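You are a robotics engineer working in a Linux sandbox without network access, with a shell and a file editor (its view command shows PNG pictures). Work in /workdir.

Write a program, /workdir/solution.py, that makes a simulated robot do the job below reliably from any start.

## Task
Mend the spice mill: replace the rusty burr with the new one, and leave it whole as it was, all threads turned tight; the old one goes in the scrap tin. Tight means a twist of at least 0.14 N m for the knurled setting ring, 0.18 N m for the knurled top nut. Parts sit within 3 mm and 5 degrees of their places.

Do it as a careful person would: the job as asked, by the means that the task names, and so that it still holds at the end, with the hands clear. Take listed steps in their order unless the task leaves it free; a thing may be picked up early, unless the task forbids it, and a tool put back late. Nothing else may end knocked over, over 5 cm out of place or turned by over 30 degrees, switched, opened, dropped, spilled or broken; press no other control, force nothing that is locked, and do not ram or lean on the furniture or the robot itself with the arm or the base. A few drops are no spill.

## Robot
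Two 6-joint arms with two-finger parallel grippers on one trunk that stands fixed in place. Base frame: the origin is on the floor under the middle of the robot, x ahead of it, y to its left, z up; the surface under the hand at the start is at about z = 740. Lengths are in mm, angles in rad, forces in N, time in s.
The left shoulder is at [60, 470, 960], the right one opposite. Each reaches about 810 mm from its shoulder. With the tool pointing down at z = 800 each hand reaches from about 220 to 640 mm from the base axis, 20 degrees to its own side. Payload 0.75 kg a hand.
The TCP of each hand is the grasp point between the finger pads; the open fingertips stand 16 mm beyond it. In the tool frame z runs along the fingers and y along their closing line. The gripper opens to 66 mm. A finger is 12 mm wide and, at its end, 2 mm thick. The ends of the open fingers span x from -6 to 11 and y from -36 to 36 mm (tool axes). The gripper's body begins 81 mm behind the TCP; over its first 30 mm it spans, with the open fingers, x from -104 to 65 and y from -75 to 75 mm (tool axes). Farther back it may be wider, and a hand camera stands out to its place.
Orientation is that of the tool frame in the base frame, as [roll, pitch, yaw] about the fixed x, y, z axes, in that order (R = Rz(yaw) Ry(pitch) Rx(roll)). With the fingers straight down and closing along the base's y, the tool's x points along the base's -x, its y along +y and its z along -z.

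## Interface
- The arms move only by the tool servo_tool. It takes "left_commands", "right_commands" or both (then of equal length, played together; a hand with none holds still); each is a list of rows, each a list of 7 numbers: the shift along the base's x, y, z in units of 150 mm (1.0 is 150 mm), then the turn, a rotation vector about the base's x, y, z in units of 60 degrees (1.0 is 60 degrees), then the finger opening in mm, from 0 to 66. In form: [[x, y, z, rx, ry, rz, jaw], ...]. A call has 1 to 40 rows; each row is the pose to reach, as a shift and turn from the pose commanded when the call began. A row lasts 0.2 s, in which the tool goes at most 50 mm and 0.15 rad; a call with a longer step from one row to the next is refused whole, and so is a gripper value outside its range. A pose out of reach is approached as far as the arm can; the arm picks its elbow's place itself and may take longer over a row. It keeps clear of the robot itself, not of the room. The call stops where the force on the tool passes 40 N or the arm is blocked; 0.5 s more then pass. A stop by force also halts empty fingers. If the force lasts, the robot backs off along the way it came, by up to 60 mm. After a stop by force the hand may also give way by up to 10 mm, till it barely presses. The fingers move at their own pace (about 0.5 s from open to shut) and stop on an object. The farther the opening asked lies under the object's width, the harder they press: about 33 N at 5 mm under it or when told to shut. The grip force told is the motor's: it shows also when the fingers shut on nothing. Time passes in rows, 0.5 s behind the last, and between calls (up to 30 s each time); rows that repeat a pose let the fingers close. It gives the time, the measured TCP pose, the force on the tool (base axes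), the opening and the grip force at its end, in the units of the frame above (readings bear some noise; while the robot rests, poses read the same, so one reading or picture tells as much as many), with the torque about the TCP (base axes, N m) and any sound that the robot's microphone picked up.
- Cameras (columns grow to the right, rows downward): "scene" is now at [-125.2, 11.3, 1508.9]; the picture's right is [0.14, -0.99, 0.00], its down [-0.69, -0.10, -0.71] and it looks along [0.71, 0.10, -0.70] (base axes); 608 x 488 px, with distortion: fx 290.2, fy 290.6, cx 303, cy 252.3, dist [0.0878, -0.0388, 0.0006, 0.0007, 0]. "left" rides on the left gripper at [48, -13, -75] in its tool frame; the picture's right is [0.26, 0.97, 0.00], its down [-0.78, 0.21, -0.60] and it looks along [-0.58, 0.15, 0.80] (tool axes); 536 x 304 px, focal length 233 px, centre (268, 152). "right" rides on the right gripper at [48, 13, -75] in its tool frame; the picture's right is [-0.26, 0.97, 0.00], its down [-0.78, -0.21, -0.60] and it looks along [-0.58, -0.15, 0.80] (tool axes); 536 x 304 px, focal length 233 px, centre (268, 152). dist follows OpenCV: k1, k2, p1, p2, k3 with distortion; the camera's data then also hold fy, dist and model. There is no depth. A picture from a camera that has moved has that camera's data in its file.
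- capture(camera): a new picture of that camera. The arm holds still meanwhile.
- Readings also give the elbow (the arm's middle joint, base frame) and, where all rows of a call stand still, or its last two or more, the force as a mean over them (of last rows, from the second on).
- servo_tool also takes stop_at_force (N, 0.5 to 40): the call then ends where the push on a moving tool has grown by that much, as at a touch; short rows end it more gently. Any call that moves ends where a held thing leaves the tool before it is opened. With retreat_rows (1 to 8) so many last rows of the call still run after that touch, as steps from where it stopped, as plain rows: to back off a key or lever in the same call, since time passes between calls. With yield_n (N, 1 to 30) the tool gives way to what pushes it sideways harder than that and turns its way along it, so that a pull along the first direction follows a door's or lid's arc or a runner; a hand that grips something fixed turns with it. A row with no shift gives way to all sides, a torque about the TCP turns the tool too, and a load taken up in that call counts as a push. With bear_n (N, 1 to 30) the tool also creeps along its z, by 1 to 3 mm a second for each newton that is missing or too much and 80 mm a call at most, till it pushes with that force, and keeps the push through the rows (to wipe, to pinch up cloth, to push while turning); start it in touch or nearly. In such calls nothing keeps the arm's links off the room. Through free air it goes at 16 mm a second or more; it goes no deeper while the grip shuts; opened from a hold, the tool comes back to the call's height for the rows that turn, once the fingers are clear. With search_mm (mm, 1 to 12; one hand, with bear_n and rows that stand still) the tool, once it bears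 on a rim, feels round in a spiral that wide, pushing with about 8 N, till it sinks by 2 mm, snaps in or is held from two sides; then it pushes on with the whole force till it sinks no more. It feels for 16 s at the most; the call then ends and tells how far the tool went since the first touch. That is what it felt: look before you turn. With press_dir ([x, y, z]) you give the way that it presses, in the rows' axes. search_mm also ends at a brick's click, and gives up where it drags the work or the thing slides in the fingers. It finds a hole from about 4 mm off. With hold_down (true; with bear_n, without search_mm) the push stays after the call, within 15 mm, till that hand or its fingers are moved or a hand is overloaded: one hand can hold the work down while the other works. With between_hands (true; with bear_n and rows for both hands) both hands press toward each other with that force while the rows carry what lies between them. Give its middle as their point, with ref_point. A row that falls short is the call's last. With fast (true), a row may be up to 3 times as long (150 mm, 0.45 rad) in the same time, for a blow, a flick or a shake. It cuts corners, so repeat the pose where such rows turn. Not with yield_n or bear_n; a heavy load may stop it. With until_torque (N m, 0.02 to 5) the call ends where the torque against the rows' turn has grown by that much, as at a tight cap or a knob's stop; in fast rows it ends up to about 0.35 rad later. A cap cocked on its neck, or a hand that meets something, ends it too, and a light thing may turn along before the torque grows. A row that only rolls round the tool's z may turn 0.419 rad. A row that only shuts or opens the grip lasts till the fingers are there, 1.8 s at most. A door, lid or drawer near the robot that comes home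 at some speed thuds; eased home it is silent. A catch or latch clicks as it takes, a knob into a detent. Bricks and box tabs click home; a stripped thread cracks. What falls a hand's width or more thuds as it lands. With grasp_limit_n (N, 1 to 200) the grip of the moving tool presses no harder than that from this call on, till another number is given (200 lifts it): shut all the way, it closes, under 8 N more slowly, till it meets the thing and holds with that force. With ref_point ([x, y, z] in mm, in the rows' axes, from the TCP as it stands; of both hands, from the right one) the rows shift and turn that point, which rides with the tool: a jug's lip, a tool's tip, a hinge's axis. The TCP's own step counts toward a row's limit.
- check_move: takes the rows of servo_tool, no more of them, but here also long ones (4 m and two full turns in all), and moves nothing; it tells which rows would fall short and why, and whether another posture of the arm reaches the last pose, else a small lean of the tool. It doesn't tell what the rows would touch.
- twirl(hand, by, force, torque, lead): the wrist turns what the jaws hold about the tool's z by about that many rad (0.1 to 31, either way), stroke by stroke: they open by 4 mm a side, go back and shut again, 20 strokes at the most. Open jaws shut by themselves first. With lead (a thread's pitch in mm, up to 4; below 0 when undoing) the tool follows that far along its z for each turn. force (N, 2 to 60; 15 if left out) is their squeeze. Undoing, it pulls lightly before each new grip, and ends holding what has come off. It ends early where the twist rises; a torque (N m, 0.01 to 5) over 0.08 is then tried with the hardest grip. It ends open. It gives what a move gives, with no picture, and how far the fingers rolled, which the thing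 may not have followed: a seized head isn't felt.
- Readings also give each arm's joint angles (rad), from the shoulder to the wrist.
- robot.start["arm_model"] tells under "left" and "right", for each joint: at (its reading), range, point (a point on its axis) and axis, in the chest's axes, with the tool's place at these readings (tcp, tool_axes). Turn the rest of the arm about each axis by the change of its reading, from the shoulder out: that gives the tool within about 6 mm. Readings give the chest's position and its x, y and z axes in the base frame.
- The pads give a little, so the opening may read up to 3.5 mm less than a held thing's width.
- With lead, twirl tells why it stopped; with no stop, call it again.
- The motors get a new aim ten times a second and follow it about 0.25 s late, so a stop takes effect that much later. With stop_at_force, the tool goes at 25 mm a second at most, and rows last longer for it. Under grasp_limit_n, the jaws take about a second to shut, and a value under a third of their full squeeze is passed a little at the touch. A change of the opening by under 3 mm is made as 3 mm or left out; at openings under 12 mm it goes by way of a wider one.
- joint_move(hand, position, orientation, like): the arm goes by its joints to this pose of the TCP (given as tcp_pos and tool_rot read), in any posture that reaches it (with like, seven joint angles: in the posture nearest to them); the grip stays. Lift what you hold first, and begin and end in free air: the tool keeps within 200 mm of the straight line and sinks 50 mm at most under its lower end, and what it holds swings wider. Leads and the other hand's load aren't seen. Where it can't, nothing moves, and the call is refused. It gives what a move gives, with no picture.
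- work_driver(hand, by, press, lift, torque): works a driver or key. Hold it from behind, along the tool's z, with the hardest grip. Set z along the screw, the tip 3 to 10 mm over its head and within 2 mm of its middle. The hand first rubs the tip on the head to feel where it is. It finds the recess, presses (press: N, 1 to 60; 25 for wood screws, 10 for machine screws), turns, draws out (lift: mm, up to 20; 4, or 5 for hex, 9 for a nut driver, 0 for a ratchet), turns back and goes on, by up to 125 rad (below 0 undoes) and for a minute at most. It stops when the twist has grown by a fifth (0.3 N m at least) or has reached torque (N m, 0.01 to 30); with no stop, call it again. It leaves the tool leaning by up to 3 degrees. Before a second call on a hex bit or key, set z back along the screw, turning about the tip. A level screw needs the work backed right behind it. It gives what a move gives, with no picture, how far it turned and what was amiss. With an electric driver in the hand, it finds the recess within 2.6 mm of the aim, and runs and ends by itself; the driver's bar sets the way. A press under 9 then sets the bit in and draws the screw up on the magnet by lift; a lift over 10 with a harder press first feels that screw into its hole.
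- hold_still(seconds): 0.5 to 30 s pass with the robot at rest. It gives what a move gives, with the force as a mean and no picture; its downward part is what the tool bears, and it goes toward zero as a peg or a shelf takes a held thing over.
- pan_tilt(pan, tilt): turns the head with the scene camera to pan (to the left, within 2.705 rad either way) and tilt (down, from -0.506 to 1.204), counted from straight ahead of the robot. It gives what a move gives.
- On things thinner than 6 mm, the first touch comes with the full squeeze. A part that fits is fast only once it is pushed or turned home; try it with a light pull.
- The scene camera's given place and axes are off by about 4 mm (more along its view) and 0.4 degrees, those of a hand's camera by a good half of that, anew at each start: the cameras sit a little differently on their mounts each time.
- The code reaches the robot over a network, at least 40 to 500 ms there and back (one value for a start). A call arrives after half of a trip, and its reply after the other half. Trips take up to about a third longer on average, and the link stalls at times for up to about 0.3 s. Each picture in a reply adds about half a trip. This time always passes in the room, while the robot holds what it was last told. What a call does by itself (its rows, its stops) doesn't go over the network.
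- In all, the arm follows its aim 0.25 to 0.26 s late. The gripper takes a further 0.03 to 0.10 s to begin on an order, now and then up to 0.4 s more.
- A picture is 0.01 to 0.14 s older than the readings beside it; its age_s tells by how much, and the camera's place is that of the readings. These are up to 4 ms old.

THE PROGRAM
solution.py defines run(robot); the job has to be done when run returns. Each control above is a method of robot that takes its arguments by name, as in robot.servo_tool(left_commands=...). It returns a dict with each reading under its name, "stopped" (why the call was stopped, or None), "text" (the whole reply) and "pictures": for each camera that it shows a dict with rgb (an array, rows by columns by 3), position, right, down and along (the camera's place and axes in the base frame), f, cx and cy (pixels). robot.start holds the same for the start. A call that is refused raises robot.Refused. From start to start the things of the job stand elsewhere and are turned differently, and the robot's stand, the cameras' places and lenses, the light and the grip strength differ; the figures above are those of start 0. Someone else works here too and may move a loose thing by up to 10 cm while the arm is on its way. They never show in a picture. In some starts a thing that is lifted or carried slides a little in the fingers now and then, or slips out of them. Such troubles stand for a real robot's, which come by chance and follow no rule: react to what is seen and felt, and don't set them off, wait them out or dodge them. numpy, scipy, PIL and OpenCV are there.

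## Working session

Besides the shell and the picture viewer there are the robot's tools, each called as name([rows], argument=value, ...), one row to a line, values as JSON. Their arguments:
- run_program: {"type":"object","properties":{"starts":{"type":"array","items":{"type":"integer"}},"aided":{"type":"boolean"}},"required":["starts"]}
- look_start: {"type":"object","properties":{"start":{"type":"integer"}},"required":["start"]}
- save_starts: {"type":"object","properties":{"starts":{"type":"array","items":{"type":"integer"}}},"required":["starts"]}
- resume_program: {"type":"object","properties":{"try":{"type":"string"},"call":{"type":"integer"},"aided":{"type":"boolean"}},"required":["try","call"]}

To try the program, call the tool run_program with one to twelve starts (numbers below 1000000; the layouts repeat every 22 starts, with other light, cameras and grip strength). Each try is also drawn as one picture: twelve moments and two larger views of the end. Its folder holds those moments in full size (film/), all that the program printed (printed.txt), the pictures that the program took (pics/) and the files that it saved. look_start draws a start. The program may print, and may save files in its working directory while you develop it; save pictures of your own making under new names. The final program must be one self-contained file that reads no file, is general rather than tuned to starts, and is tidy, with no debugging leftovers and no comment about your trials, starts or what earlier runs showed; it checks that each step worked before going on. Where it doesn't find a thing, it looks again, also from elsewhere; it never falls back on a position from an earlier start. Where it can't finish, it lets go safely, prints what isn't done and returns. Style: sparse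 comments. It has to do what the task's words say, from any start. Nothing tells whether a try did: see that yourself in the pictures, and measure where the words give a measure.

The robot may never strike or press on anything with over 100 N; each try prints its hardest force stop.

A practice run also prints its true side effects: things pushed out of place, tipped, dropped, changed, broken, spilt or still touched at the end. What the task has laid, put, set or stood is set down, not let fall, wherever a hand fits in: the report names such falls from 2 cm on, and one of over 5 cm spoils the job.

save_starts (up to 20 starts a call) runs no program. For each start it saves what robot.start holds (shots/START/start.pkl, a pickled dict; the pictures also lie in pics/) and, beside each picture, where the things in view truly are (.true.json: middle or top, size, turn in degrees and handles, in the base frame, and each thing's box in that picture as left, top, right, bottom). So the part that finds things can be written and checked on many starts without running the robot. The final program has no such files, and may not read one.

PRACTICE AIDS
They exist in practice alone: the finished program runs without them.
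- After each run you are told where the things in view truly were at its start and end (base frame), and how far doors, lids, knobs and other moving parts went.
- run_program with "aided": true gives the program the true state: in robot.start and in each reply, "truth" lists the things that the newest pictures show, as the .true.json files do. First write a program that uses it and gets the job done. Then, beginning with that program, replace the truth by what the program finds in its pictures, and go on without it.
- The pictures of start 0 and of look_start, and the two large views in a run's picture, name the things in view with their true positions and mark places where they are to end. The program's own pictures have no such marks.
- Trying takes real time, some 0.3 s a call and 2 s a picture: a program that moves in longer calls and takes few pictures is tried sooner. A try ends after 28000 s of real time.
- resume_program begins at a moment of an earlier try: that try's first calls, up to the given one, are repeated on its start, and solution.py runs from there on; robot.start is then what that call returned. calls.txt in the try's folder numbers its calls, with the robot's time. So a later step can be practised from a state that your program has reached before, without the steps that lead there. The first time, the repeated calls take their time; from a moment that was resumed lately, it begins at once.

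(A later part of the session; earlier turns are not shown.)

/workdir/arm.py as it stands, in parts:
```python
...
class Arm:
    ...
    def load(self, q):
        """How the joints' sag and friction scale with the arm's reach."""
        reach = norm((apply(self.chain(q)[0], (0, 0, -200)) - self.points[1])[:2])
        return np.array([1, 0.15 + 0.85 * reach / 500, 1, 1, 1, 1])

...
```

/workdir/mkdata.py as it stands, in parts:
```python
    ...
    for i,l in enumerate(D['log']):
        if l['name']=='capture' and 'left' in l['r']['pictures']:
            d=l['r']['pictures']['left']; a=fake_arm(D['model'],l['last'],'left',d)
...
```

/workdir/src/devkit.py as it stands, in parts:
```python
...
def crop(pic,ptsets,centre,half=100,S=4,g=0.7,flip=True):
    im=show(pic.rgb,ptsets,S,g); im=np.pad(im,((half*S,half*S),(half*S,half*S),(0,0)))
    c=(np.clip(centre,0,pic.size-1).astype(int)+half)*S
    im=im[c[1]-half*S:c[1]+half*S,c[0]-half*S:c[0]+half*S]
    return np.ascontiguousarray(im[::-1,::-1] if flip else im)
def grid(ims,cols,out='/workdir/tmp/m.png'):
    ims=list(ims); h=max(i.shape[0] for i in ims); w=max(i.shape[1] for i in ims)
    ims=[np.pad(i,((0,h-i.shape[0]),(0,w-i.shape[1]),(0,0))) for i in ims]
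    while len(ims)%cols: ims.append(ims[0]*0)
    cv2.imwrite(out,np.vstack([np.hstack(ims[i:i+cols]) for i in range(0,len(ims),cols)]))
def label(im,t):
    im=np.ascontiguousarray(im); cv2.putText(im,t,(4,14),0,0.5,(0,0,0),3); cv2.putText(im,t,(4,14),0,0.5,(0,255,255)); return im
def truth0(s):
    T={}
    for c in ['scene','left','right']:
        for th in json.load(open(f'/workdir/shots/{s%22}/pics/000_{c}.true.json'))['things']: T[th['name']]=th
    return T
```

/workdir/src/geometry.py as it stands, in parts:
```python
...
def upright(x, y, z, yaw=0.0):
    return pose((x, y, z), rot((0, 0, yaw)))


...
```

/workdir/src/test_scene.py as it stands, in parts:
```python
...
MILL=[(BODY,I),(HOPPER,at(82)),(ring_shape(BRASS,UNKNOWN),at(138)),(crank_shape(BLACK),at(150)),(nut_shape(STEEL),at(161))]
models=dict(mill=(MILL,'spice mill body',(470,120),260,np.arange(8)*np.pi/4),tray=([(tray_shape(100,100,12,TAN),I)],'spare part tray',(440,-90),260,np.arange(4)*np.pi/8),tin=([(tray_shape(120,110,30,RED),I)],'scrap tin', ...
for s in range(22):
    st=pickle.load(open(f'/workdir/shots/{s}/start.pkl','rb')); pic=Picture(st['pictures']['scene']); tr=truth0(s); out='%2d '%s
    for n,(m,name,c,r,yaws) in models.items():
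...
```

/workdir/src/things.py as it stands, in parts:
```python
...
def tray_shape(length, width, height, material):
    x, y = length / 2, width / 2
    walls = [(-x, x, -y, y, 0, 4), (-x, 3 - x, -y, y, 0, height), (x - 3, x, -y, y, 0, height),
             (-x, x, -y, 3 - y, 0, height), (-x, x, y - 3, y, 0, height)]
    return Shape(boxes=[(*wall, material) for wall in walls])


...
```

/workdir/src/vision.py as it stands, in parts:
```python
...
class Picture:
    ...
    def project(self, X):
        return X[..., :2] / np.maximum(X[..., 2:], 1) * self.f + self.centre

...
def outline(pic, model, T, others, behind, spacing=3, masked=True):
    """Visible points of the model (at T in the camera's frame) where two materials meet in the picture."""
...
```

View /workdir/start0/pics/000_scene.png

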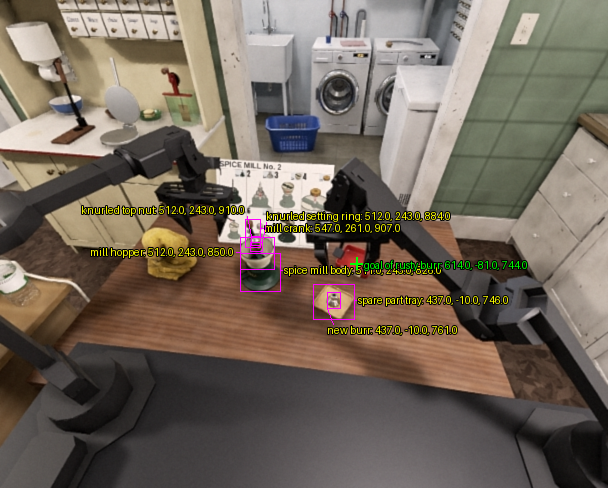

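```bash
cd /workdir/src; cat > /tmp/v.py <<'E'
from devkit import *
ims=[]
for s in [0,1,3,8,11,16,20,21]:
    st=pickle.load(open(f'/workdir/shots/{s}/start.pkl','rb')); pic=Picture(st['pictures']['scene']); tr=truth0(s)
    t=tr['scrap tin']; T=inv(pic.camera)@upright(*t['centre'][:2],740,np.radians(t['yaw']))
    X,uv,n,c=outline(pic,[(tray_shape(120,110,30,RED),np.eye(4))],T,[],WOOD)
    ims.append(label(crop(pic,[uv],pic.project(T[:3,3]),40,5,flip=False),str(s)))
    if s==0: print(json.dumps(tr,indent=0)[:3000].replace('\n',' '))
grid(ims,4)
E
PYTHONPATH=. python3 /tmp/v.py; cat ../mkdata.py
```

```text
from shapefit import *
caps=[]
for run in ['008','009','010','011','012','013','014','015']:
    D=pickle.load(open(glob.glob('runs/%s_*'%run)[0]+'/log.pkl','rb'))
    for i,l in enumerate(D['log']):
        if l['name']=='capture' and 'left' in l['r']['pictures']:
            d=l['r']['pictures']['left']; a=fake_arm(D['model'],l['last'],'left',d)
            caps.append(dict(run=run,i=i,tag=l['tag'],pic=d,q=a.q,jaw=float(a.reading('opening')),grip=float(a.reading('finger_force')),truth={t['name']:t for t in l['r'].get('truth',[])},last=l['last'],mount=a.mount))
pickle.dump(dict(model=D['model'],caps=caps),open('tmp/data1.pkl','wb')); print(len(caps))
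from collections import Counter; print(Counter((c['run'],c['tag']) for c in caps))Traceback (most recent call last):
  File "/tmp/v.py", line 1, in <module>
    from devkit import *
  File "/workdir/src/devkit.py", line 3, in <module>
    from things import *
  File "/workdir/src/things.py", line 1, in <module>
    from vision import *
  File "/workdir/src/vision.py", line 1, in <module>
    from geometry import *
  File "/workdir/src/geometry.py", line 4, in <module>
    import cv2
ModuleNotFoundError: No module named 'cv2'
```

View /workdir/tmp/m.png

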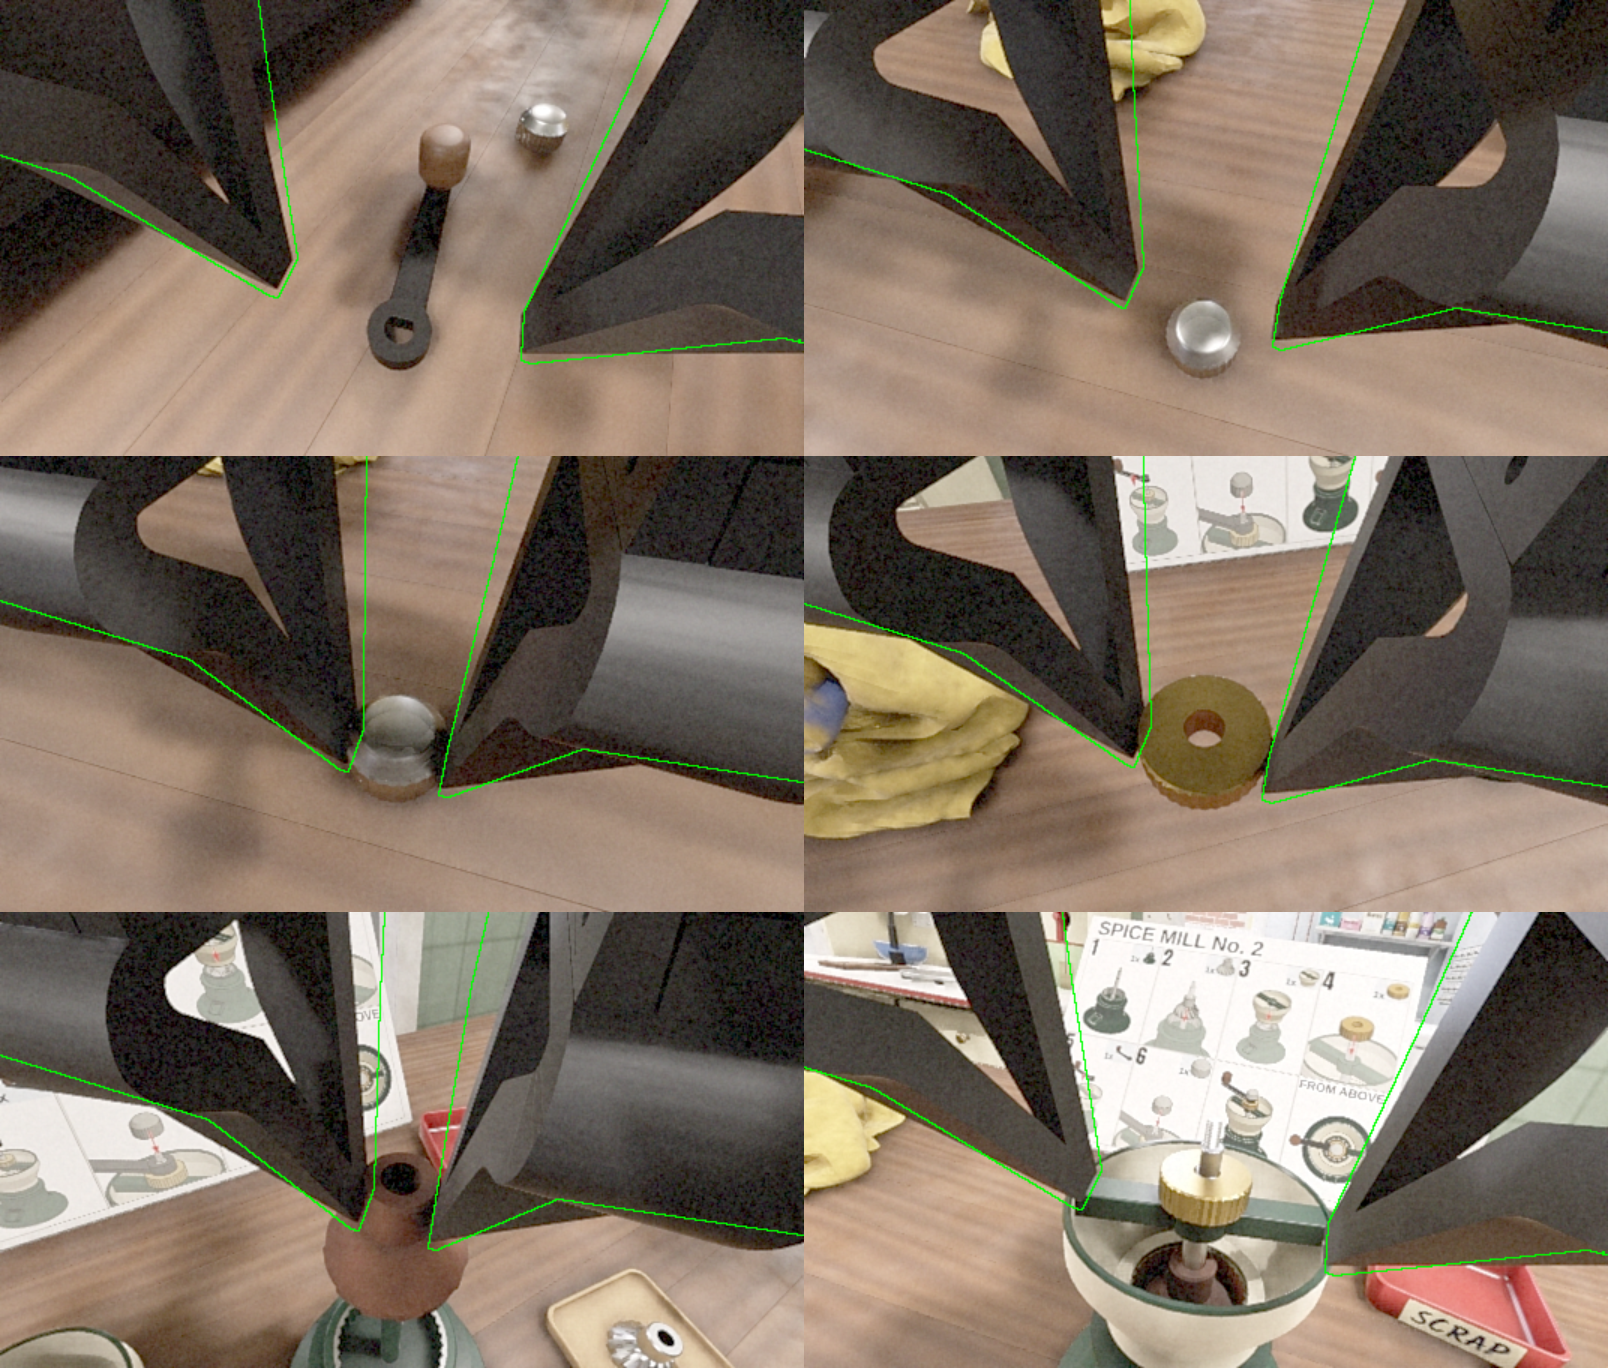

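```bash
cd /workdir/src; cp /tmp/v.py /workdir/src/_v.py; python3 _v.py
```

```text
Traceback (most recent call last):
  File "/workdir/src/_v.py", line 5, in <module>
    t=tr['scrap tin']; T=inv(pic.camera)@upright(*t['centre'][:2],740,np.radians(t['yaw']))
                                                  ~^^^^^^^^^^
KeyError: 'centre'
```

View /workdir/tmp/m.png

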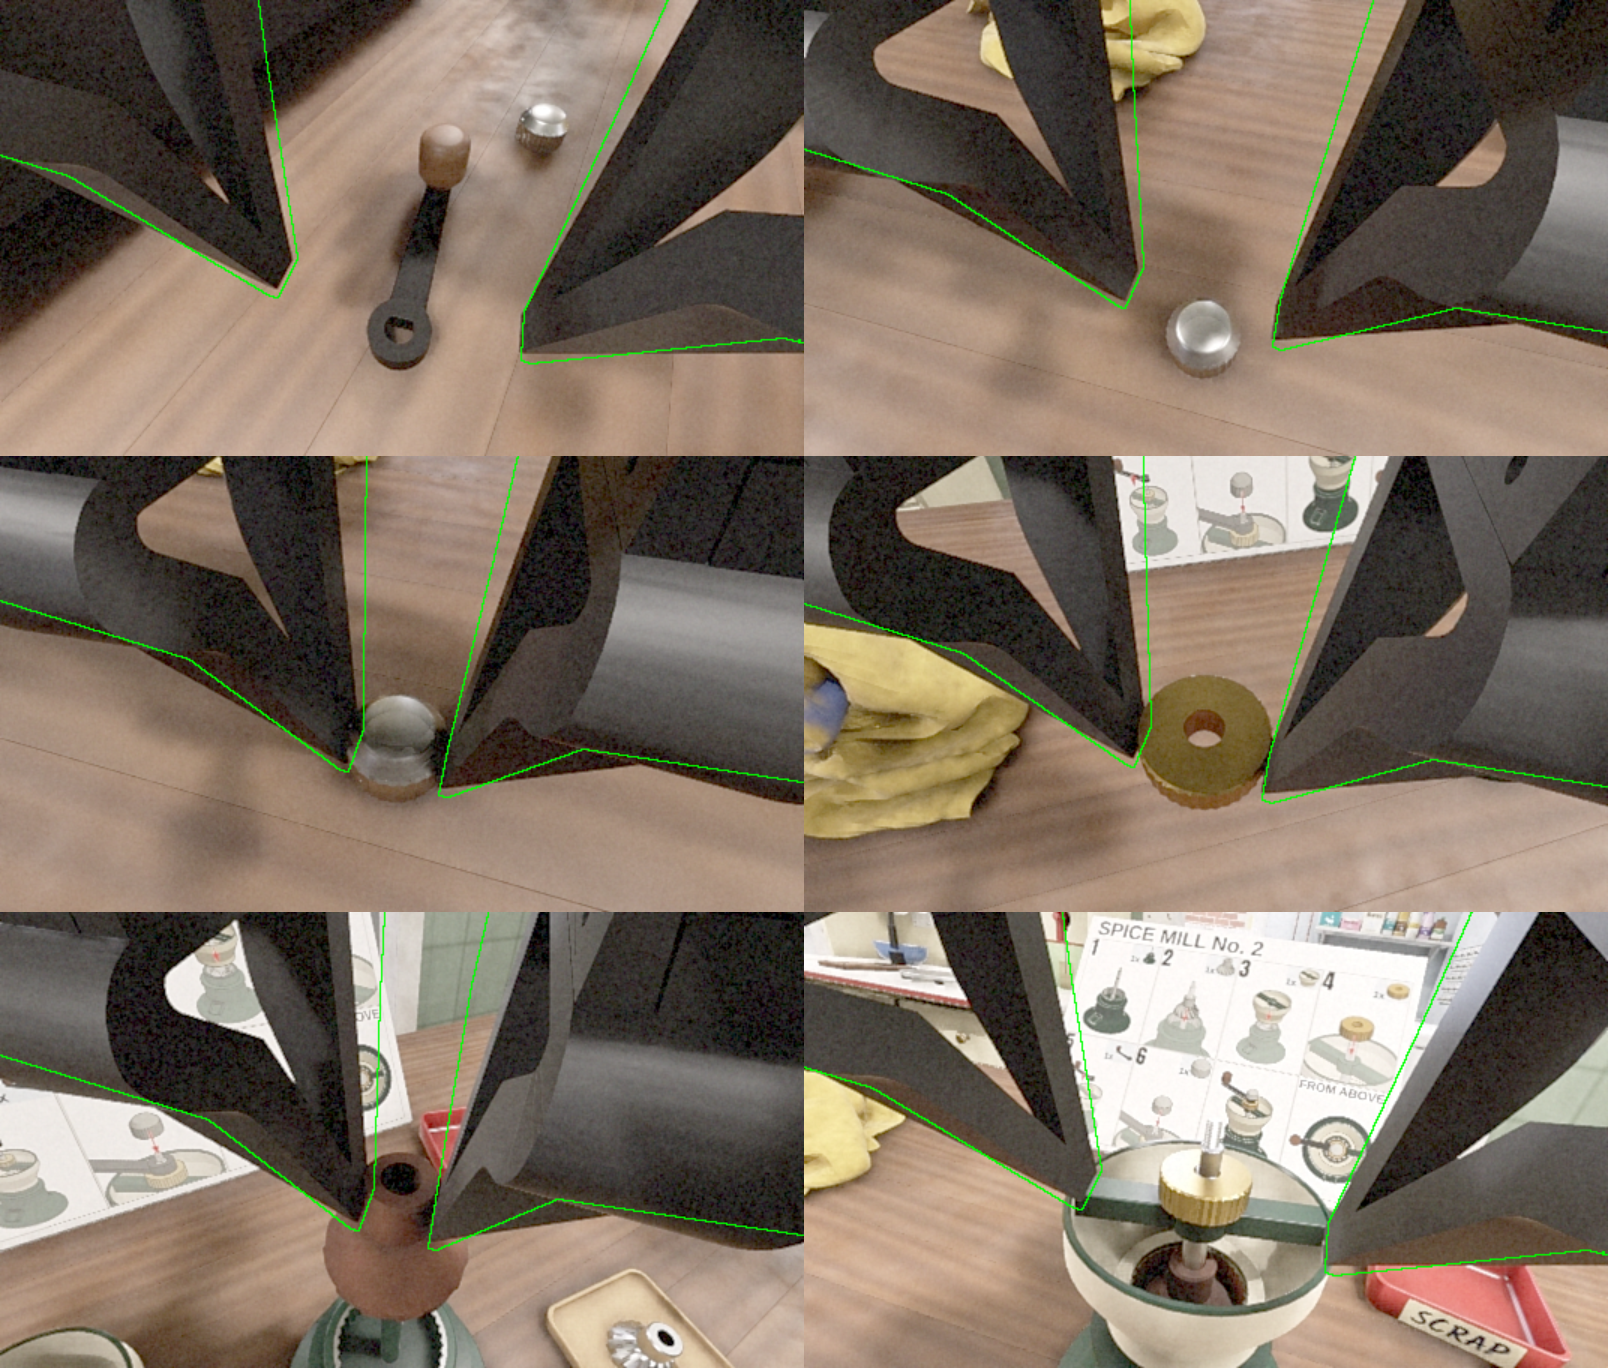

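```bash
cd /workdir/src; sed -i "s/t\['centre'\]/t['top']/" _v.py; python3 _v.py
```

```text
{ "spice mill body": { "name": "spice mill body", "centre": [ 511.0, 243.0, 826.0 ], "size": [ 132.0, 133.0, 172.0 ], "yaw": -152.0, "tilt": 0, "foot_top_z": [ 740.0, 912.0 ], "box": [ 434, 82, 503, 99 ] }, "new burr": { "name": "new burr", "centre": [ 437.0, -10.0, 761.0 ], "size": [ 46.0, 46.0, 34.0 ], "yaw": -116.0, "tilt": 0, "foot_top_z": [ 744.0, 778.0 ], "box": [ 294, 94, 319, 119 ] }, "mill hopper": { "name": "mill hopper", "centre": [ 512.0, 243.0, 850.0 ], "size": [ 104.0, 104.0, 56.0 ], "yaw": -152.0, "tilt": 0, "foot_top_z": [ 822.0, 878.0 ], "box": [ 455, 173, 506, 192 ] }, "mill crank": { "name": "mill crank", "centre": [ 547.0, 261.0, 907.0 ], "size": [ 103.0, 23.0, 33.0 ], "yaw": -152.0, "tilt": 0, "foot_top_z": [ 890.0, 923.0 ] }, "knurled setting ring": { "name": "knurled setting ring", "centre": [ 512.0, 243.0, 884.0 ], "size": [ 36.0, 36.0, 12.0 ], "yaw": -152.0, "tilt": 0, "foot_top_z": [ 878.0, 890.0 ], "box": [ 491, 174, 502, 181 ] }, "knurled top nut": { "name": "knurled top nut", "centre": [ 512.0, 243.0, 910.0 ], "size": [ 26.0, 26.0, 18.0 ], "yaw": -152.0, "tilt": 0, "foot_top_z": [ 901.0, 920.0 ] }, "rusty burr": { "name": "rusty burr", "centre": [ 512.0, 243.0, 827.0 ], "size": [ 46.0, 46.0, 34.0 ], "yaw": -152.0, "tilt": 0, "foot_top_z": [ 810.0, 844.0 ] }, "scrap tin": { "name": "scrap tin", "top": [ 614.0, -81.0, 744.0 ], "size": [ 114.0, 104.0 ], "yaw": -111.0 }, "spare part tray": { "name": "spare part tray", "centre": [ 437.0, -10.0, 746.0 ], "size": [ 100.0, 100.0, 12.0 ], "yaw": -116.0, "tilt": 0, "foot_top_z": [ 740.0, 752.0 ], "box": [ 275, 75, 339, 134 ] } }
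```

View /workdir/tmp/m.png

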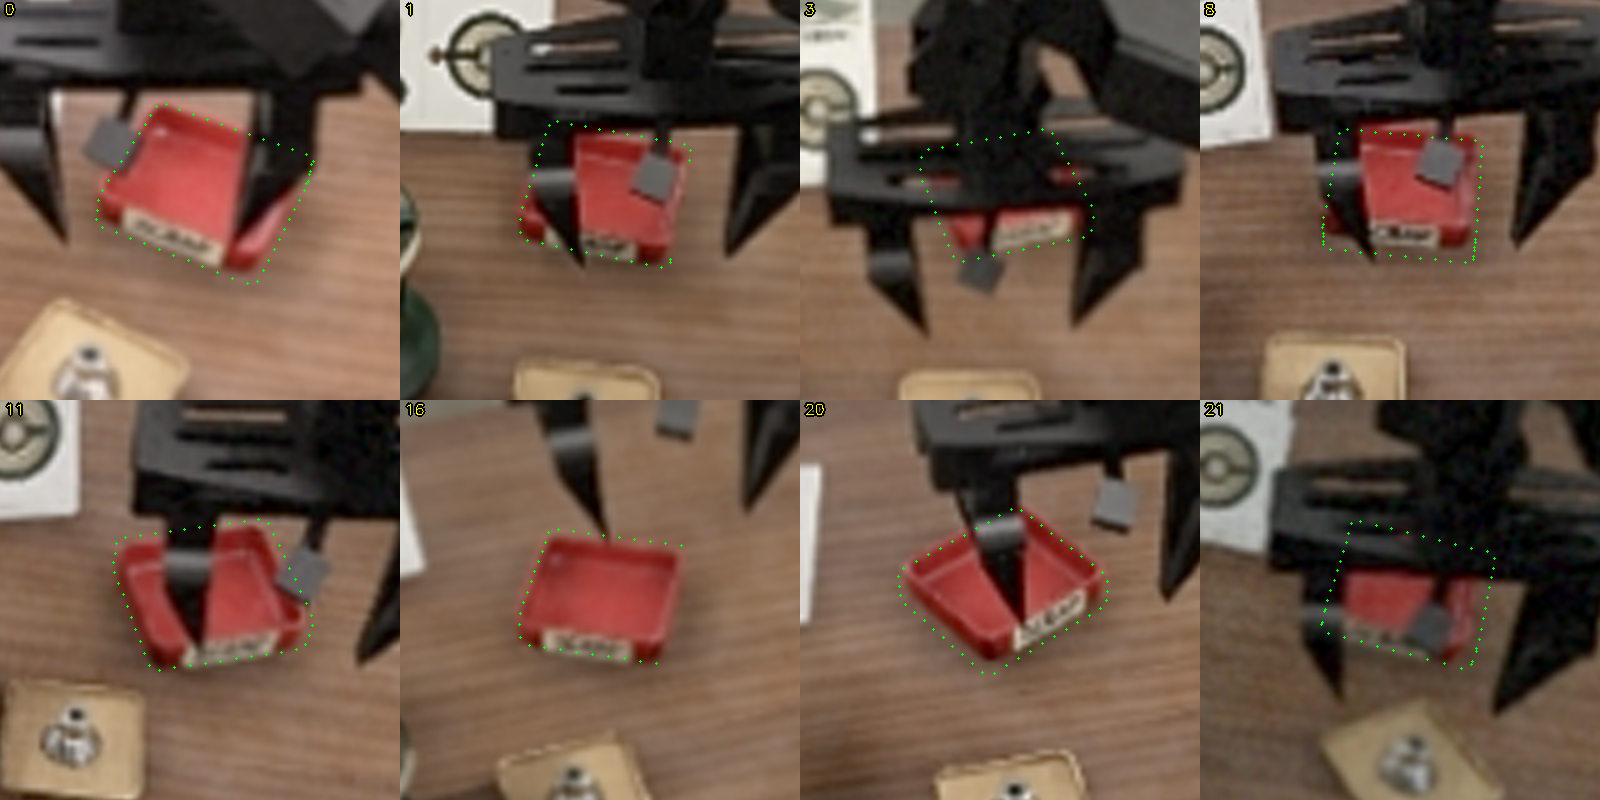

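```bash
cd /workdir; grep -v "^ *truth" runs/015_start1/printed.txt | cut -c1-210 | tail -62; echo ======; grep -v "^ *truth" runs/014_start1/printed.txt | cut -c1-200 | tail -45
```

```text
#11 fetched 1 t 942.3 p [312.67 238.99 759.02] tilt [ 0.02 -0.11] yaw 103.7 F [0.2 0.  0.1] T [-0.01  0.01  0.05] o 21.9 33.2
#15 over part [458.26  98.65 916.7 ] tilt [ 0.34 -0.09] F [-2.8  2.2 -1.5] Tz -0.01 o 21.9
#17 peck 0 part [458.17  98.76 898.19] tilt [-0.14  0.08] F [-0.3  1.1  9.9] Tz 0.02 o 21.9
#19 seated part [458.41  98.51 898.19] tilt [-0.39  0.33] F [-3.9  2.1 13.5] Tz -0.02 o 21.9
#29 fetched 0 t 962.8 p [326.85 380.41 761.26] tilt [-0.06 -0.29] yaw 0.2 F [-0.1 -0.1 -0.6] T [ 0.04 -0.06 -0.03] o 24.9 32.9
#35 over part [457.91  96.77 920.34] tilt [0.62 0.12] F [ 0.   0.1 -0.2] Tz 0.0 o 24.9
#37 peck 0 part [457.24  99.24 905.53] tilt [ 0.35 -0.32] F [-0.3  0.8  8.8] Tz 0.03 o 24.9
#39 turned t 977.0 p [455.94  98.06 923.88] tilt [-0.17  0.21] yaw 162.6 F [-1.4  1.4  3.3] T [-0.21 -0.01  0.05] o 24.9 32.4
#44 turned t 987.7 p [457.39  97.91 925.3 ] tilt [ 0.13 -0.17] yaw 163.0 F [ 0.8 -1.5  0.3] T [-0.24  0.    0.04] o 24.3 32.9
#49 turned t 1000.1 p [456.18  98.12 923.28] tilt [-0.22  0.12] yaw 162.5 F [-0.7  0.8 -1. ] T [-0.03  0.04  0.08] o 24.6 33.0
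#54 turned t 1011.5 p [456.19  98.02 923.58] tilt [-0.22  0.12] yaw 162.6 F [1.1 0.5 0.1] T [-0.09  0.14  0.1 ] o 24.9 32.6
#59 turned t 1022.0 p [455.82  98.07 922.84] tilt [-0.45  0.29] yaw 162.7 F [-0.3  0.8 -0.9] T [ 0.07 -0.03  0.08] o 24.6 33.0
#64 turned t 1034.3 p [456.46  98.03 923.22] tilt [-0.51  0.08] yaw 163.0 F [ 0.6  0.5 -0.4] T [-0.09  0.13  0.03] o 24.3 33.2
#69 turned t 1046.0 p [456.42  98.09 921.4 ] tilt [-0.68  0.13] yaw 162.9 F [ 1.7 -0.3  0.1] T [0.14 0.05 0.11] o 24.9 32.9
    > stopped in row 3 (left hand): the torque grew by the amount asked; the commanded pose is now the measured one
#75 turned t 1054.5 p [457.76  98.26 921.73] tilt [-0.36  0.05] yaw 84.6 F [-1.6  1.3 -0.3] T [-0.08 -0.16 -0.1 ] o 24.9 33.5
j6 2.088 lag -13 Tz 0.2 [(-78.0, 0), (-83.0, 0), (164.0, 0)]
j6 1.943 lag -18 Tz 0.3 [(-78.0, 0), (-83.0, 0), (156.0, 0)]
j6 1.791 lag -16 Tz 0.25 [(-78.0, 0), (-83.0, 0), (149.0, 0)]
j6 1.635 lag -10 Tz 0.13 [(-78.0, 0), (-83.0, 0), (149.0, 0)]
j6 1.490 lag -15 Tz 0.28 [(-78.0, 0), (-83.0, 0), (147.0, 0)]
j6 1.338 lag -13 Tz 0.31 [(-78.0, 0), (-83.0, 0), (140.0, 0)]
j6 1.193 lag -18 Tz 0.43 [(-78.0, 0), (-83.0, 0), (132.0, 0)]
j6 1.044 lag -19 Tz 0.46 [(-78.0, 0), (-83.0, 0), (125.0, 0)]
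j6 0.894 lag -19 Tz 0.44 [(-78.0, 0), (-83.0, 0), (118.0, 0)]
j6 0.743 lag -18 Tz 0.26 [(-78.0, 0), (-83.0, 0), (118.0, 0)]
j6 0.591 lag -16 Tz 0.18 [(-78.0, 0), (-83.0, 0), (118.0, 0)]
j6 0.442 lag -17 Tz 0.32 [(-78.0, 0), (-83.0, 0), (118.0, 0)]
j6 0.297 lag -22 Tz 0.37 [(-78.0, 0), (-84.0, 0), (118.0, 0)]
j6 0.139 lag -14 Tz 0.26 [(-78.0, 0), (-83.0, 0), (118.0, 0)]
j6 -0.008 lag -17 Tz 0.43 [(-78.0, 0), (-84.0, 0), (118.0, 0)]
j6 -0.166 lag -9 Tz 0.08 [(-78.0, 0), (-84.0, 0), (118.0, 0)]
j6 -0.320 lag -5 Tz 0.02 [(-78.0, 1), (-84.0, 1), (118.0, 1)]
j6 -0.474 lag -1 Tz -0.13 [(-78.0, 1), (-84.0, 1), (118.0, 1)]
    > stopped in row 2 (left hand): the held thing left the tool; the commanded pose is now the measured one
j6 -0.623 lag -0 Tz 0.0 [(-78.0, 0), (-84.0, 0), (118.0, 0)]
j6 -0.764 lag -9 Tz 0.07 [(-78.0, 0), (-84.0, 0), (118.0, 0)]
j6 -0.919 lag -5 Tz -0.01 [(-78.0, 0), (-84.0, 0), (118.0, 0)]
j6 -1.069 lag -5 Tz 0.06 [(-78.0, 0), (-84.0, 0), (118.0, 0)]
j6 -1.219 lag -4 Tz -0.01 [(-78.0, 0), (-84.0, 0), (118.0, 0)]
j6 -1.367 lag -6 Tz 0.04 [(-78.0, 0), (-84.0, 0), (118.0, 0)]
j6 -1.513 lag -11 Tz 0.0 [(-78.0, 0), (-84.0, 0), (118.0, 0)]
j6 -1.665 lag -8 Tz 0.04 [(-78.0, 0), (-84.0, 0), (118.0, 0)]
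j6 -1.819 lag -5 Tz -0.01 [(-78.0, 0), (-84.0, 0), (118.0, 0)]
j6 -1.965 lag -8 Tz 0.02 [(-78.0, 0), (-84.0, 0), (118.0, 0)]
j6 -2.118 lag -5 Tz 0.02 [(-78.0, 0), (-84.0, 0), (118.0, 0)]
j6 -2.268 lag -5 Tz 0.03 [(-78.0, 0), (-84.0, 0), (118.0, 0)]
======
#10 fetched 4 t 828.8 p [511.71 273.9  791.  ] tilt [-0.34 -0.35] yaw 37.4 F [-0.2  0.1 -0.3] T [-0.06  0.   -0.03] o 23.4 32.9
#13 over part [456.92  97.06 916.88] tilt [ 0.01 -0.05] F [-3.7  4.1 -3.1] Tz -0.05 o 23.4
#15 near part [455.99  96.14 872.43] tilt [0.33 0.07] F [ 0.6 -0.5 -0.8] Tz 0.02 o 23.4
#17 peck 0 part [456.89  97.84 850.77] tilt [ 0.13 -0.31] F [ 0.7  0.  -0.6] Tz 0.01 o 23.4
#19 seated part [456.65  97.49 818.13] tilt [ 0.2  -0.25] F [-0.1 -0.2 -0.5] Tz 0.03 o 20.4
#28 fetched 1 t 853.0 p [401.65 327.62 758.72] tilt [-0.46  0.3 ] yaw -29.2 F [-0.8  1.7 -1. ] T [0.   0.01 0.01] o 35.1 33.1
#33 tip in part [458.07  96.99 906.19] tilt [-0.17 -0.11] F [ 4.  -3.1 -0.7] Tz 0.04 o 35.1
#34 touch part [459.11  97.36 901.1 ] tilt [-0.35  0.03] F [ 1.2 -0.8  0. ] Tz -0.01 o 35.1
    > the left tool went since the first touch: [-2.1, 2.2, -18.5]
    > stopped in row 3 (left hand): it sank and bears again, or is held from two sides; the commanded pose is now the measured one
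#37 searched 10.7 s part [456.88  99.89 880.38] tilt [-0.75  0.93] F [-0.7 -0.2 -1.2] Tz 0.0 o 35.1
#38 anchored part [456.88  99.89 880.38] tilt [-0.75  0.93] F [-0.9 -0.3 -0.7] Tz 0.02 o 35.1
#40 on thread part [456.87  99.91 880.35] tilt [ 0.29 -0.48] F [-7.6  6.4  0.8] Tz -0.02 o 35.1
#42 turned t 881.4 p [455.91  98.28 897.73] tilt [-0.3  -0.01] yaw 162.7 F [-4.2  4.9  1.6] T [-0.12  0.15  0.08] o 34.8 32.9
   j6 -2.6903429289544136
#47 turned t 893.4 p [457.18  98.2  898.09] tilt [ 0.01 -0.26] yaw 162.8 F [ 1.8 -1.5 -0.8] T [-0.12  0.04  0.07] o 34.2 32.5
   j6 -2.688873010912633
#52 turned t 906.9 p [458.54  97.52 897.4 ] tilt [ 0.35 -0.59] yaw 162.8 F [ 1.9 -1.7  0.1] T [-0.05  0.04  0.06] o 34.5 31.8
   j6 -2.690319582194142
    > stopped in row 11 (left hand): the torque grew by the amount asked; the commanded pose is now the measured one
#58 turned t 918.4 p [457.54  97.93 897.29] tilt [ 0.21 -0.52] yaw -34.1 F [ 1.2 -1.2  0.2] T [ 0.2   0.03 -0.06] o 34.8 32.0
   j6 0.15660590320804088
j6 0.085 lag -11 Tz 0.19
j6 0.003 lag -9 Tz 0.21
j6 -0.076 lag -10 Tz 0.24
j6 -0.157 lag -9 Tz 0.25
j6 -0.229 lag -16 Tz 0.26
j6 -0.311 lag -15 Tz 0.34
```

```bash
cd /workdir; python3 - <<'E'
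import pickle
from collections import Counter
D=pickle.load(open('tmp/data1.pkl','rb')); print(Counter((c['run'],c['tag']) for c in D['caps']))
L=pickle.load(open('runs/015_start1/log.pkl','rb'))['log']
for l in L[:4]: print(l['name'],l['wall'],list(l['r'].keys()),list(l['r']['pictures'].keys()))
print(L[3]['r']['text'])
import numpy as np
for n in ['capture','servo_tool','joint_move']:
    w=[l['wall'] for l in L if l['name']==n]; print(n,len(w),np.sum(w))
print(L[-1]['last']['time']-L[0]['last']['time'])
E
head -c 600 runs/015_start1/calls.txt; ls runs/015_start1 runs/015_start1/pics | head -30; du -sh runs; df -h /workdir | tail -1
```

```text
Counter({('015', ''): 43, ('011', ''): 16, ('014', ''): 14, ('009', ''): 9, ('010', ''): 8, ('013', ''): 8, ('012', 'hopperheld'): 6, ('012', 'burr'): 6, ('013', 'burrheld'): 6, ('008', ''): 5, ('009', 'nut'): 5, ('009', 'crank'): 5, ('010', 'crank'): 5, ('010', 'ring'): 5, ('011', 'hopper'): 5, ('011', 'ringheld'): 4, ('012', ''): 4, ('015', 'nutheld'): 4, ('010', 'crankheld'): 3, ('011', 'ringtable'): 3, ('015', 'crankheld'): 3, ('012', 'hoppertable'): 2, ('014', 'hopperheld'): 2, ('015', 'ringback'): 1, ('015', 'crankpre'): 1, ('015', 'crankback'): 1, ('015', 'nutpre'): 1})
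joint_move 0.8033418655395508 ['stopped', 'text', 'time', 'left_tcp_pos', 'left_tool_rot', 'left_ft_force', 'left_torque', 'left_opening', 'left_finger_force', 'left_joint angles', 'left_elbow', 'right_tcp_pos', 'right_tool_rot', 'right_ft_force', 'right_torque', 'right_opening', 'right_finger_force', 'right_joint angles', 'right_elbow', 'chest position', 'chest axes', 'head pan, tilt', 'truth', 'pictures'] []
capture 0.6223177909851074 ['stopped', 'text', 'taken', 'truth', 'pictures'] ['left']
servo_tool 1.7472825050354004 ['stopped', 'text', 'time', 'left_tcp_pos', 'left_tool_rot', 'left_ft_force', 'left_torque', 'left_opening', 'left_finger_force', 'left_joint angles', 'left_elbow', 'right_tcp_pos', 'right_tool_rot', 'right_ft_force', 'right_torque', 'right_opening', 'right_finger_force', 'right_joint angles', 'right_elbow', "left joints allow a turn about the tool's z of", 'chest position', 'chest axes', 'head pan, tilt', 'truth', 'pictures'] []
capture 0.5981659889221191 ['stopped', 'text', 'taken', 'truth', 'pictures'] ['left']
taken
capture 54 43.296568632125854
servo_tool 83 373.6552164554596
joint_move 3 7.832582235336304
167.5
1 2.2 s servo_tool
2 6.0 s servo_tool
3 6.9 s joint_move
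4 8.6 s servo_tool
5 9.8 s servo_tool
6 11.1 s servo_tool
7 13.1 s servo_tool
8 14.4 s servo_tool
9 15.4 s servo_tool
10 16.6 s servo_tool
11 17.9 s servo_tool
12 19.1 s servo_tool
13 20.4 s servo_tool
14 21.6 s servo_tool
15 22.9 s servo_tool
16 24.1 s servo_tool
17 25.3 s servo_tool
18 26.6 s servo_tool
19 27.8 s servo_tool
20 29.0 s servo_tool
21 30.2 s servo_tool
22 31.5 s servo_tool
23 33.9 s servo_tool
24 35.2 s servo_tool
25 36.4 s servo_tool
26 39.0 s servo_tool
27 40.2 s servo_tool
28 41.4 s servo_tool
29 42.7 s servo_tool
30 43runs/015_start1:
calls.txt
film
film.png
log.pkl
pics
printed.txt
solution.py

runs/015_start1/pics:
694_left.json
694_left.png
696_left.json
696_left.png
699_left.json
699_left.png
704_left.json
704_left.png
706_left.json
706_left.png
708_left.json
708_left.png
710_left.json
710_left.png
712_left.json
712_left.png
715_left.json
715_left.png
719_left.json
719_left.png
304M	runs
/dev/vda        252G  1.8G   80G   3% /
```

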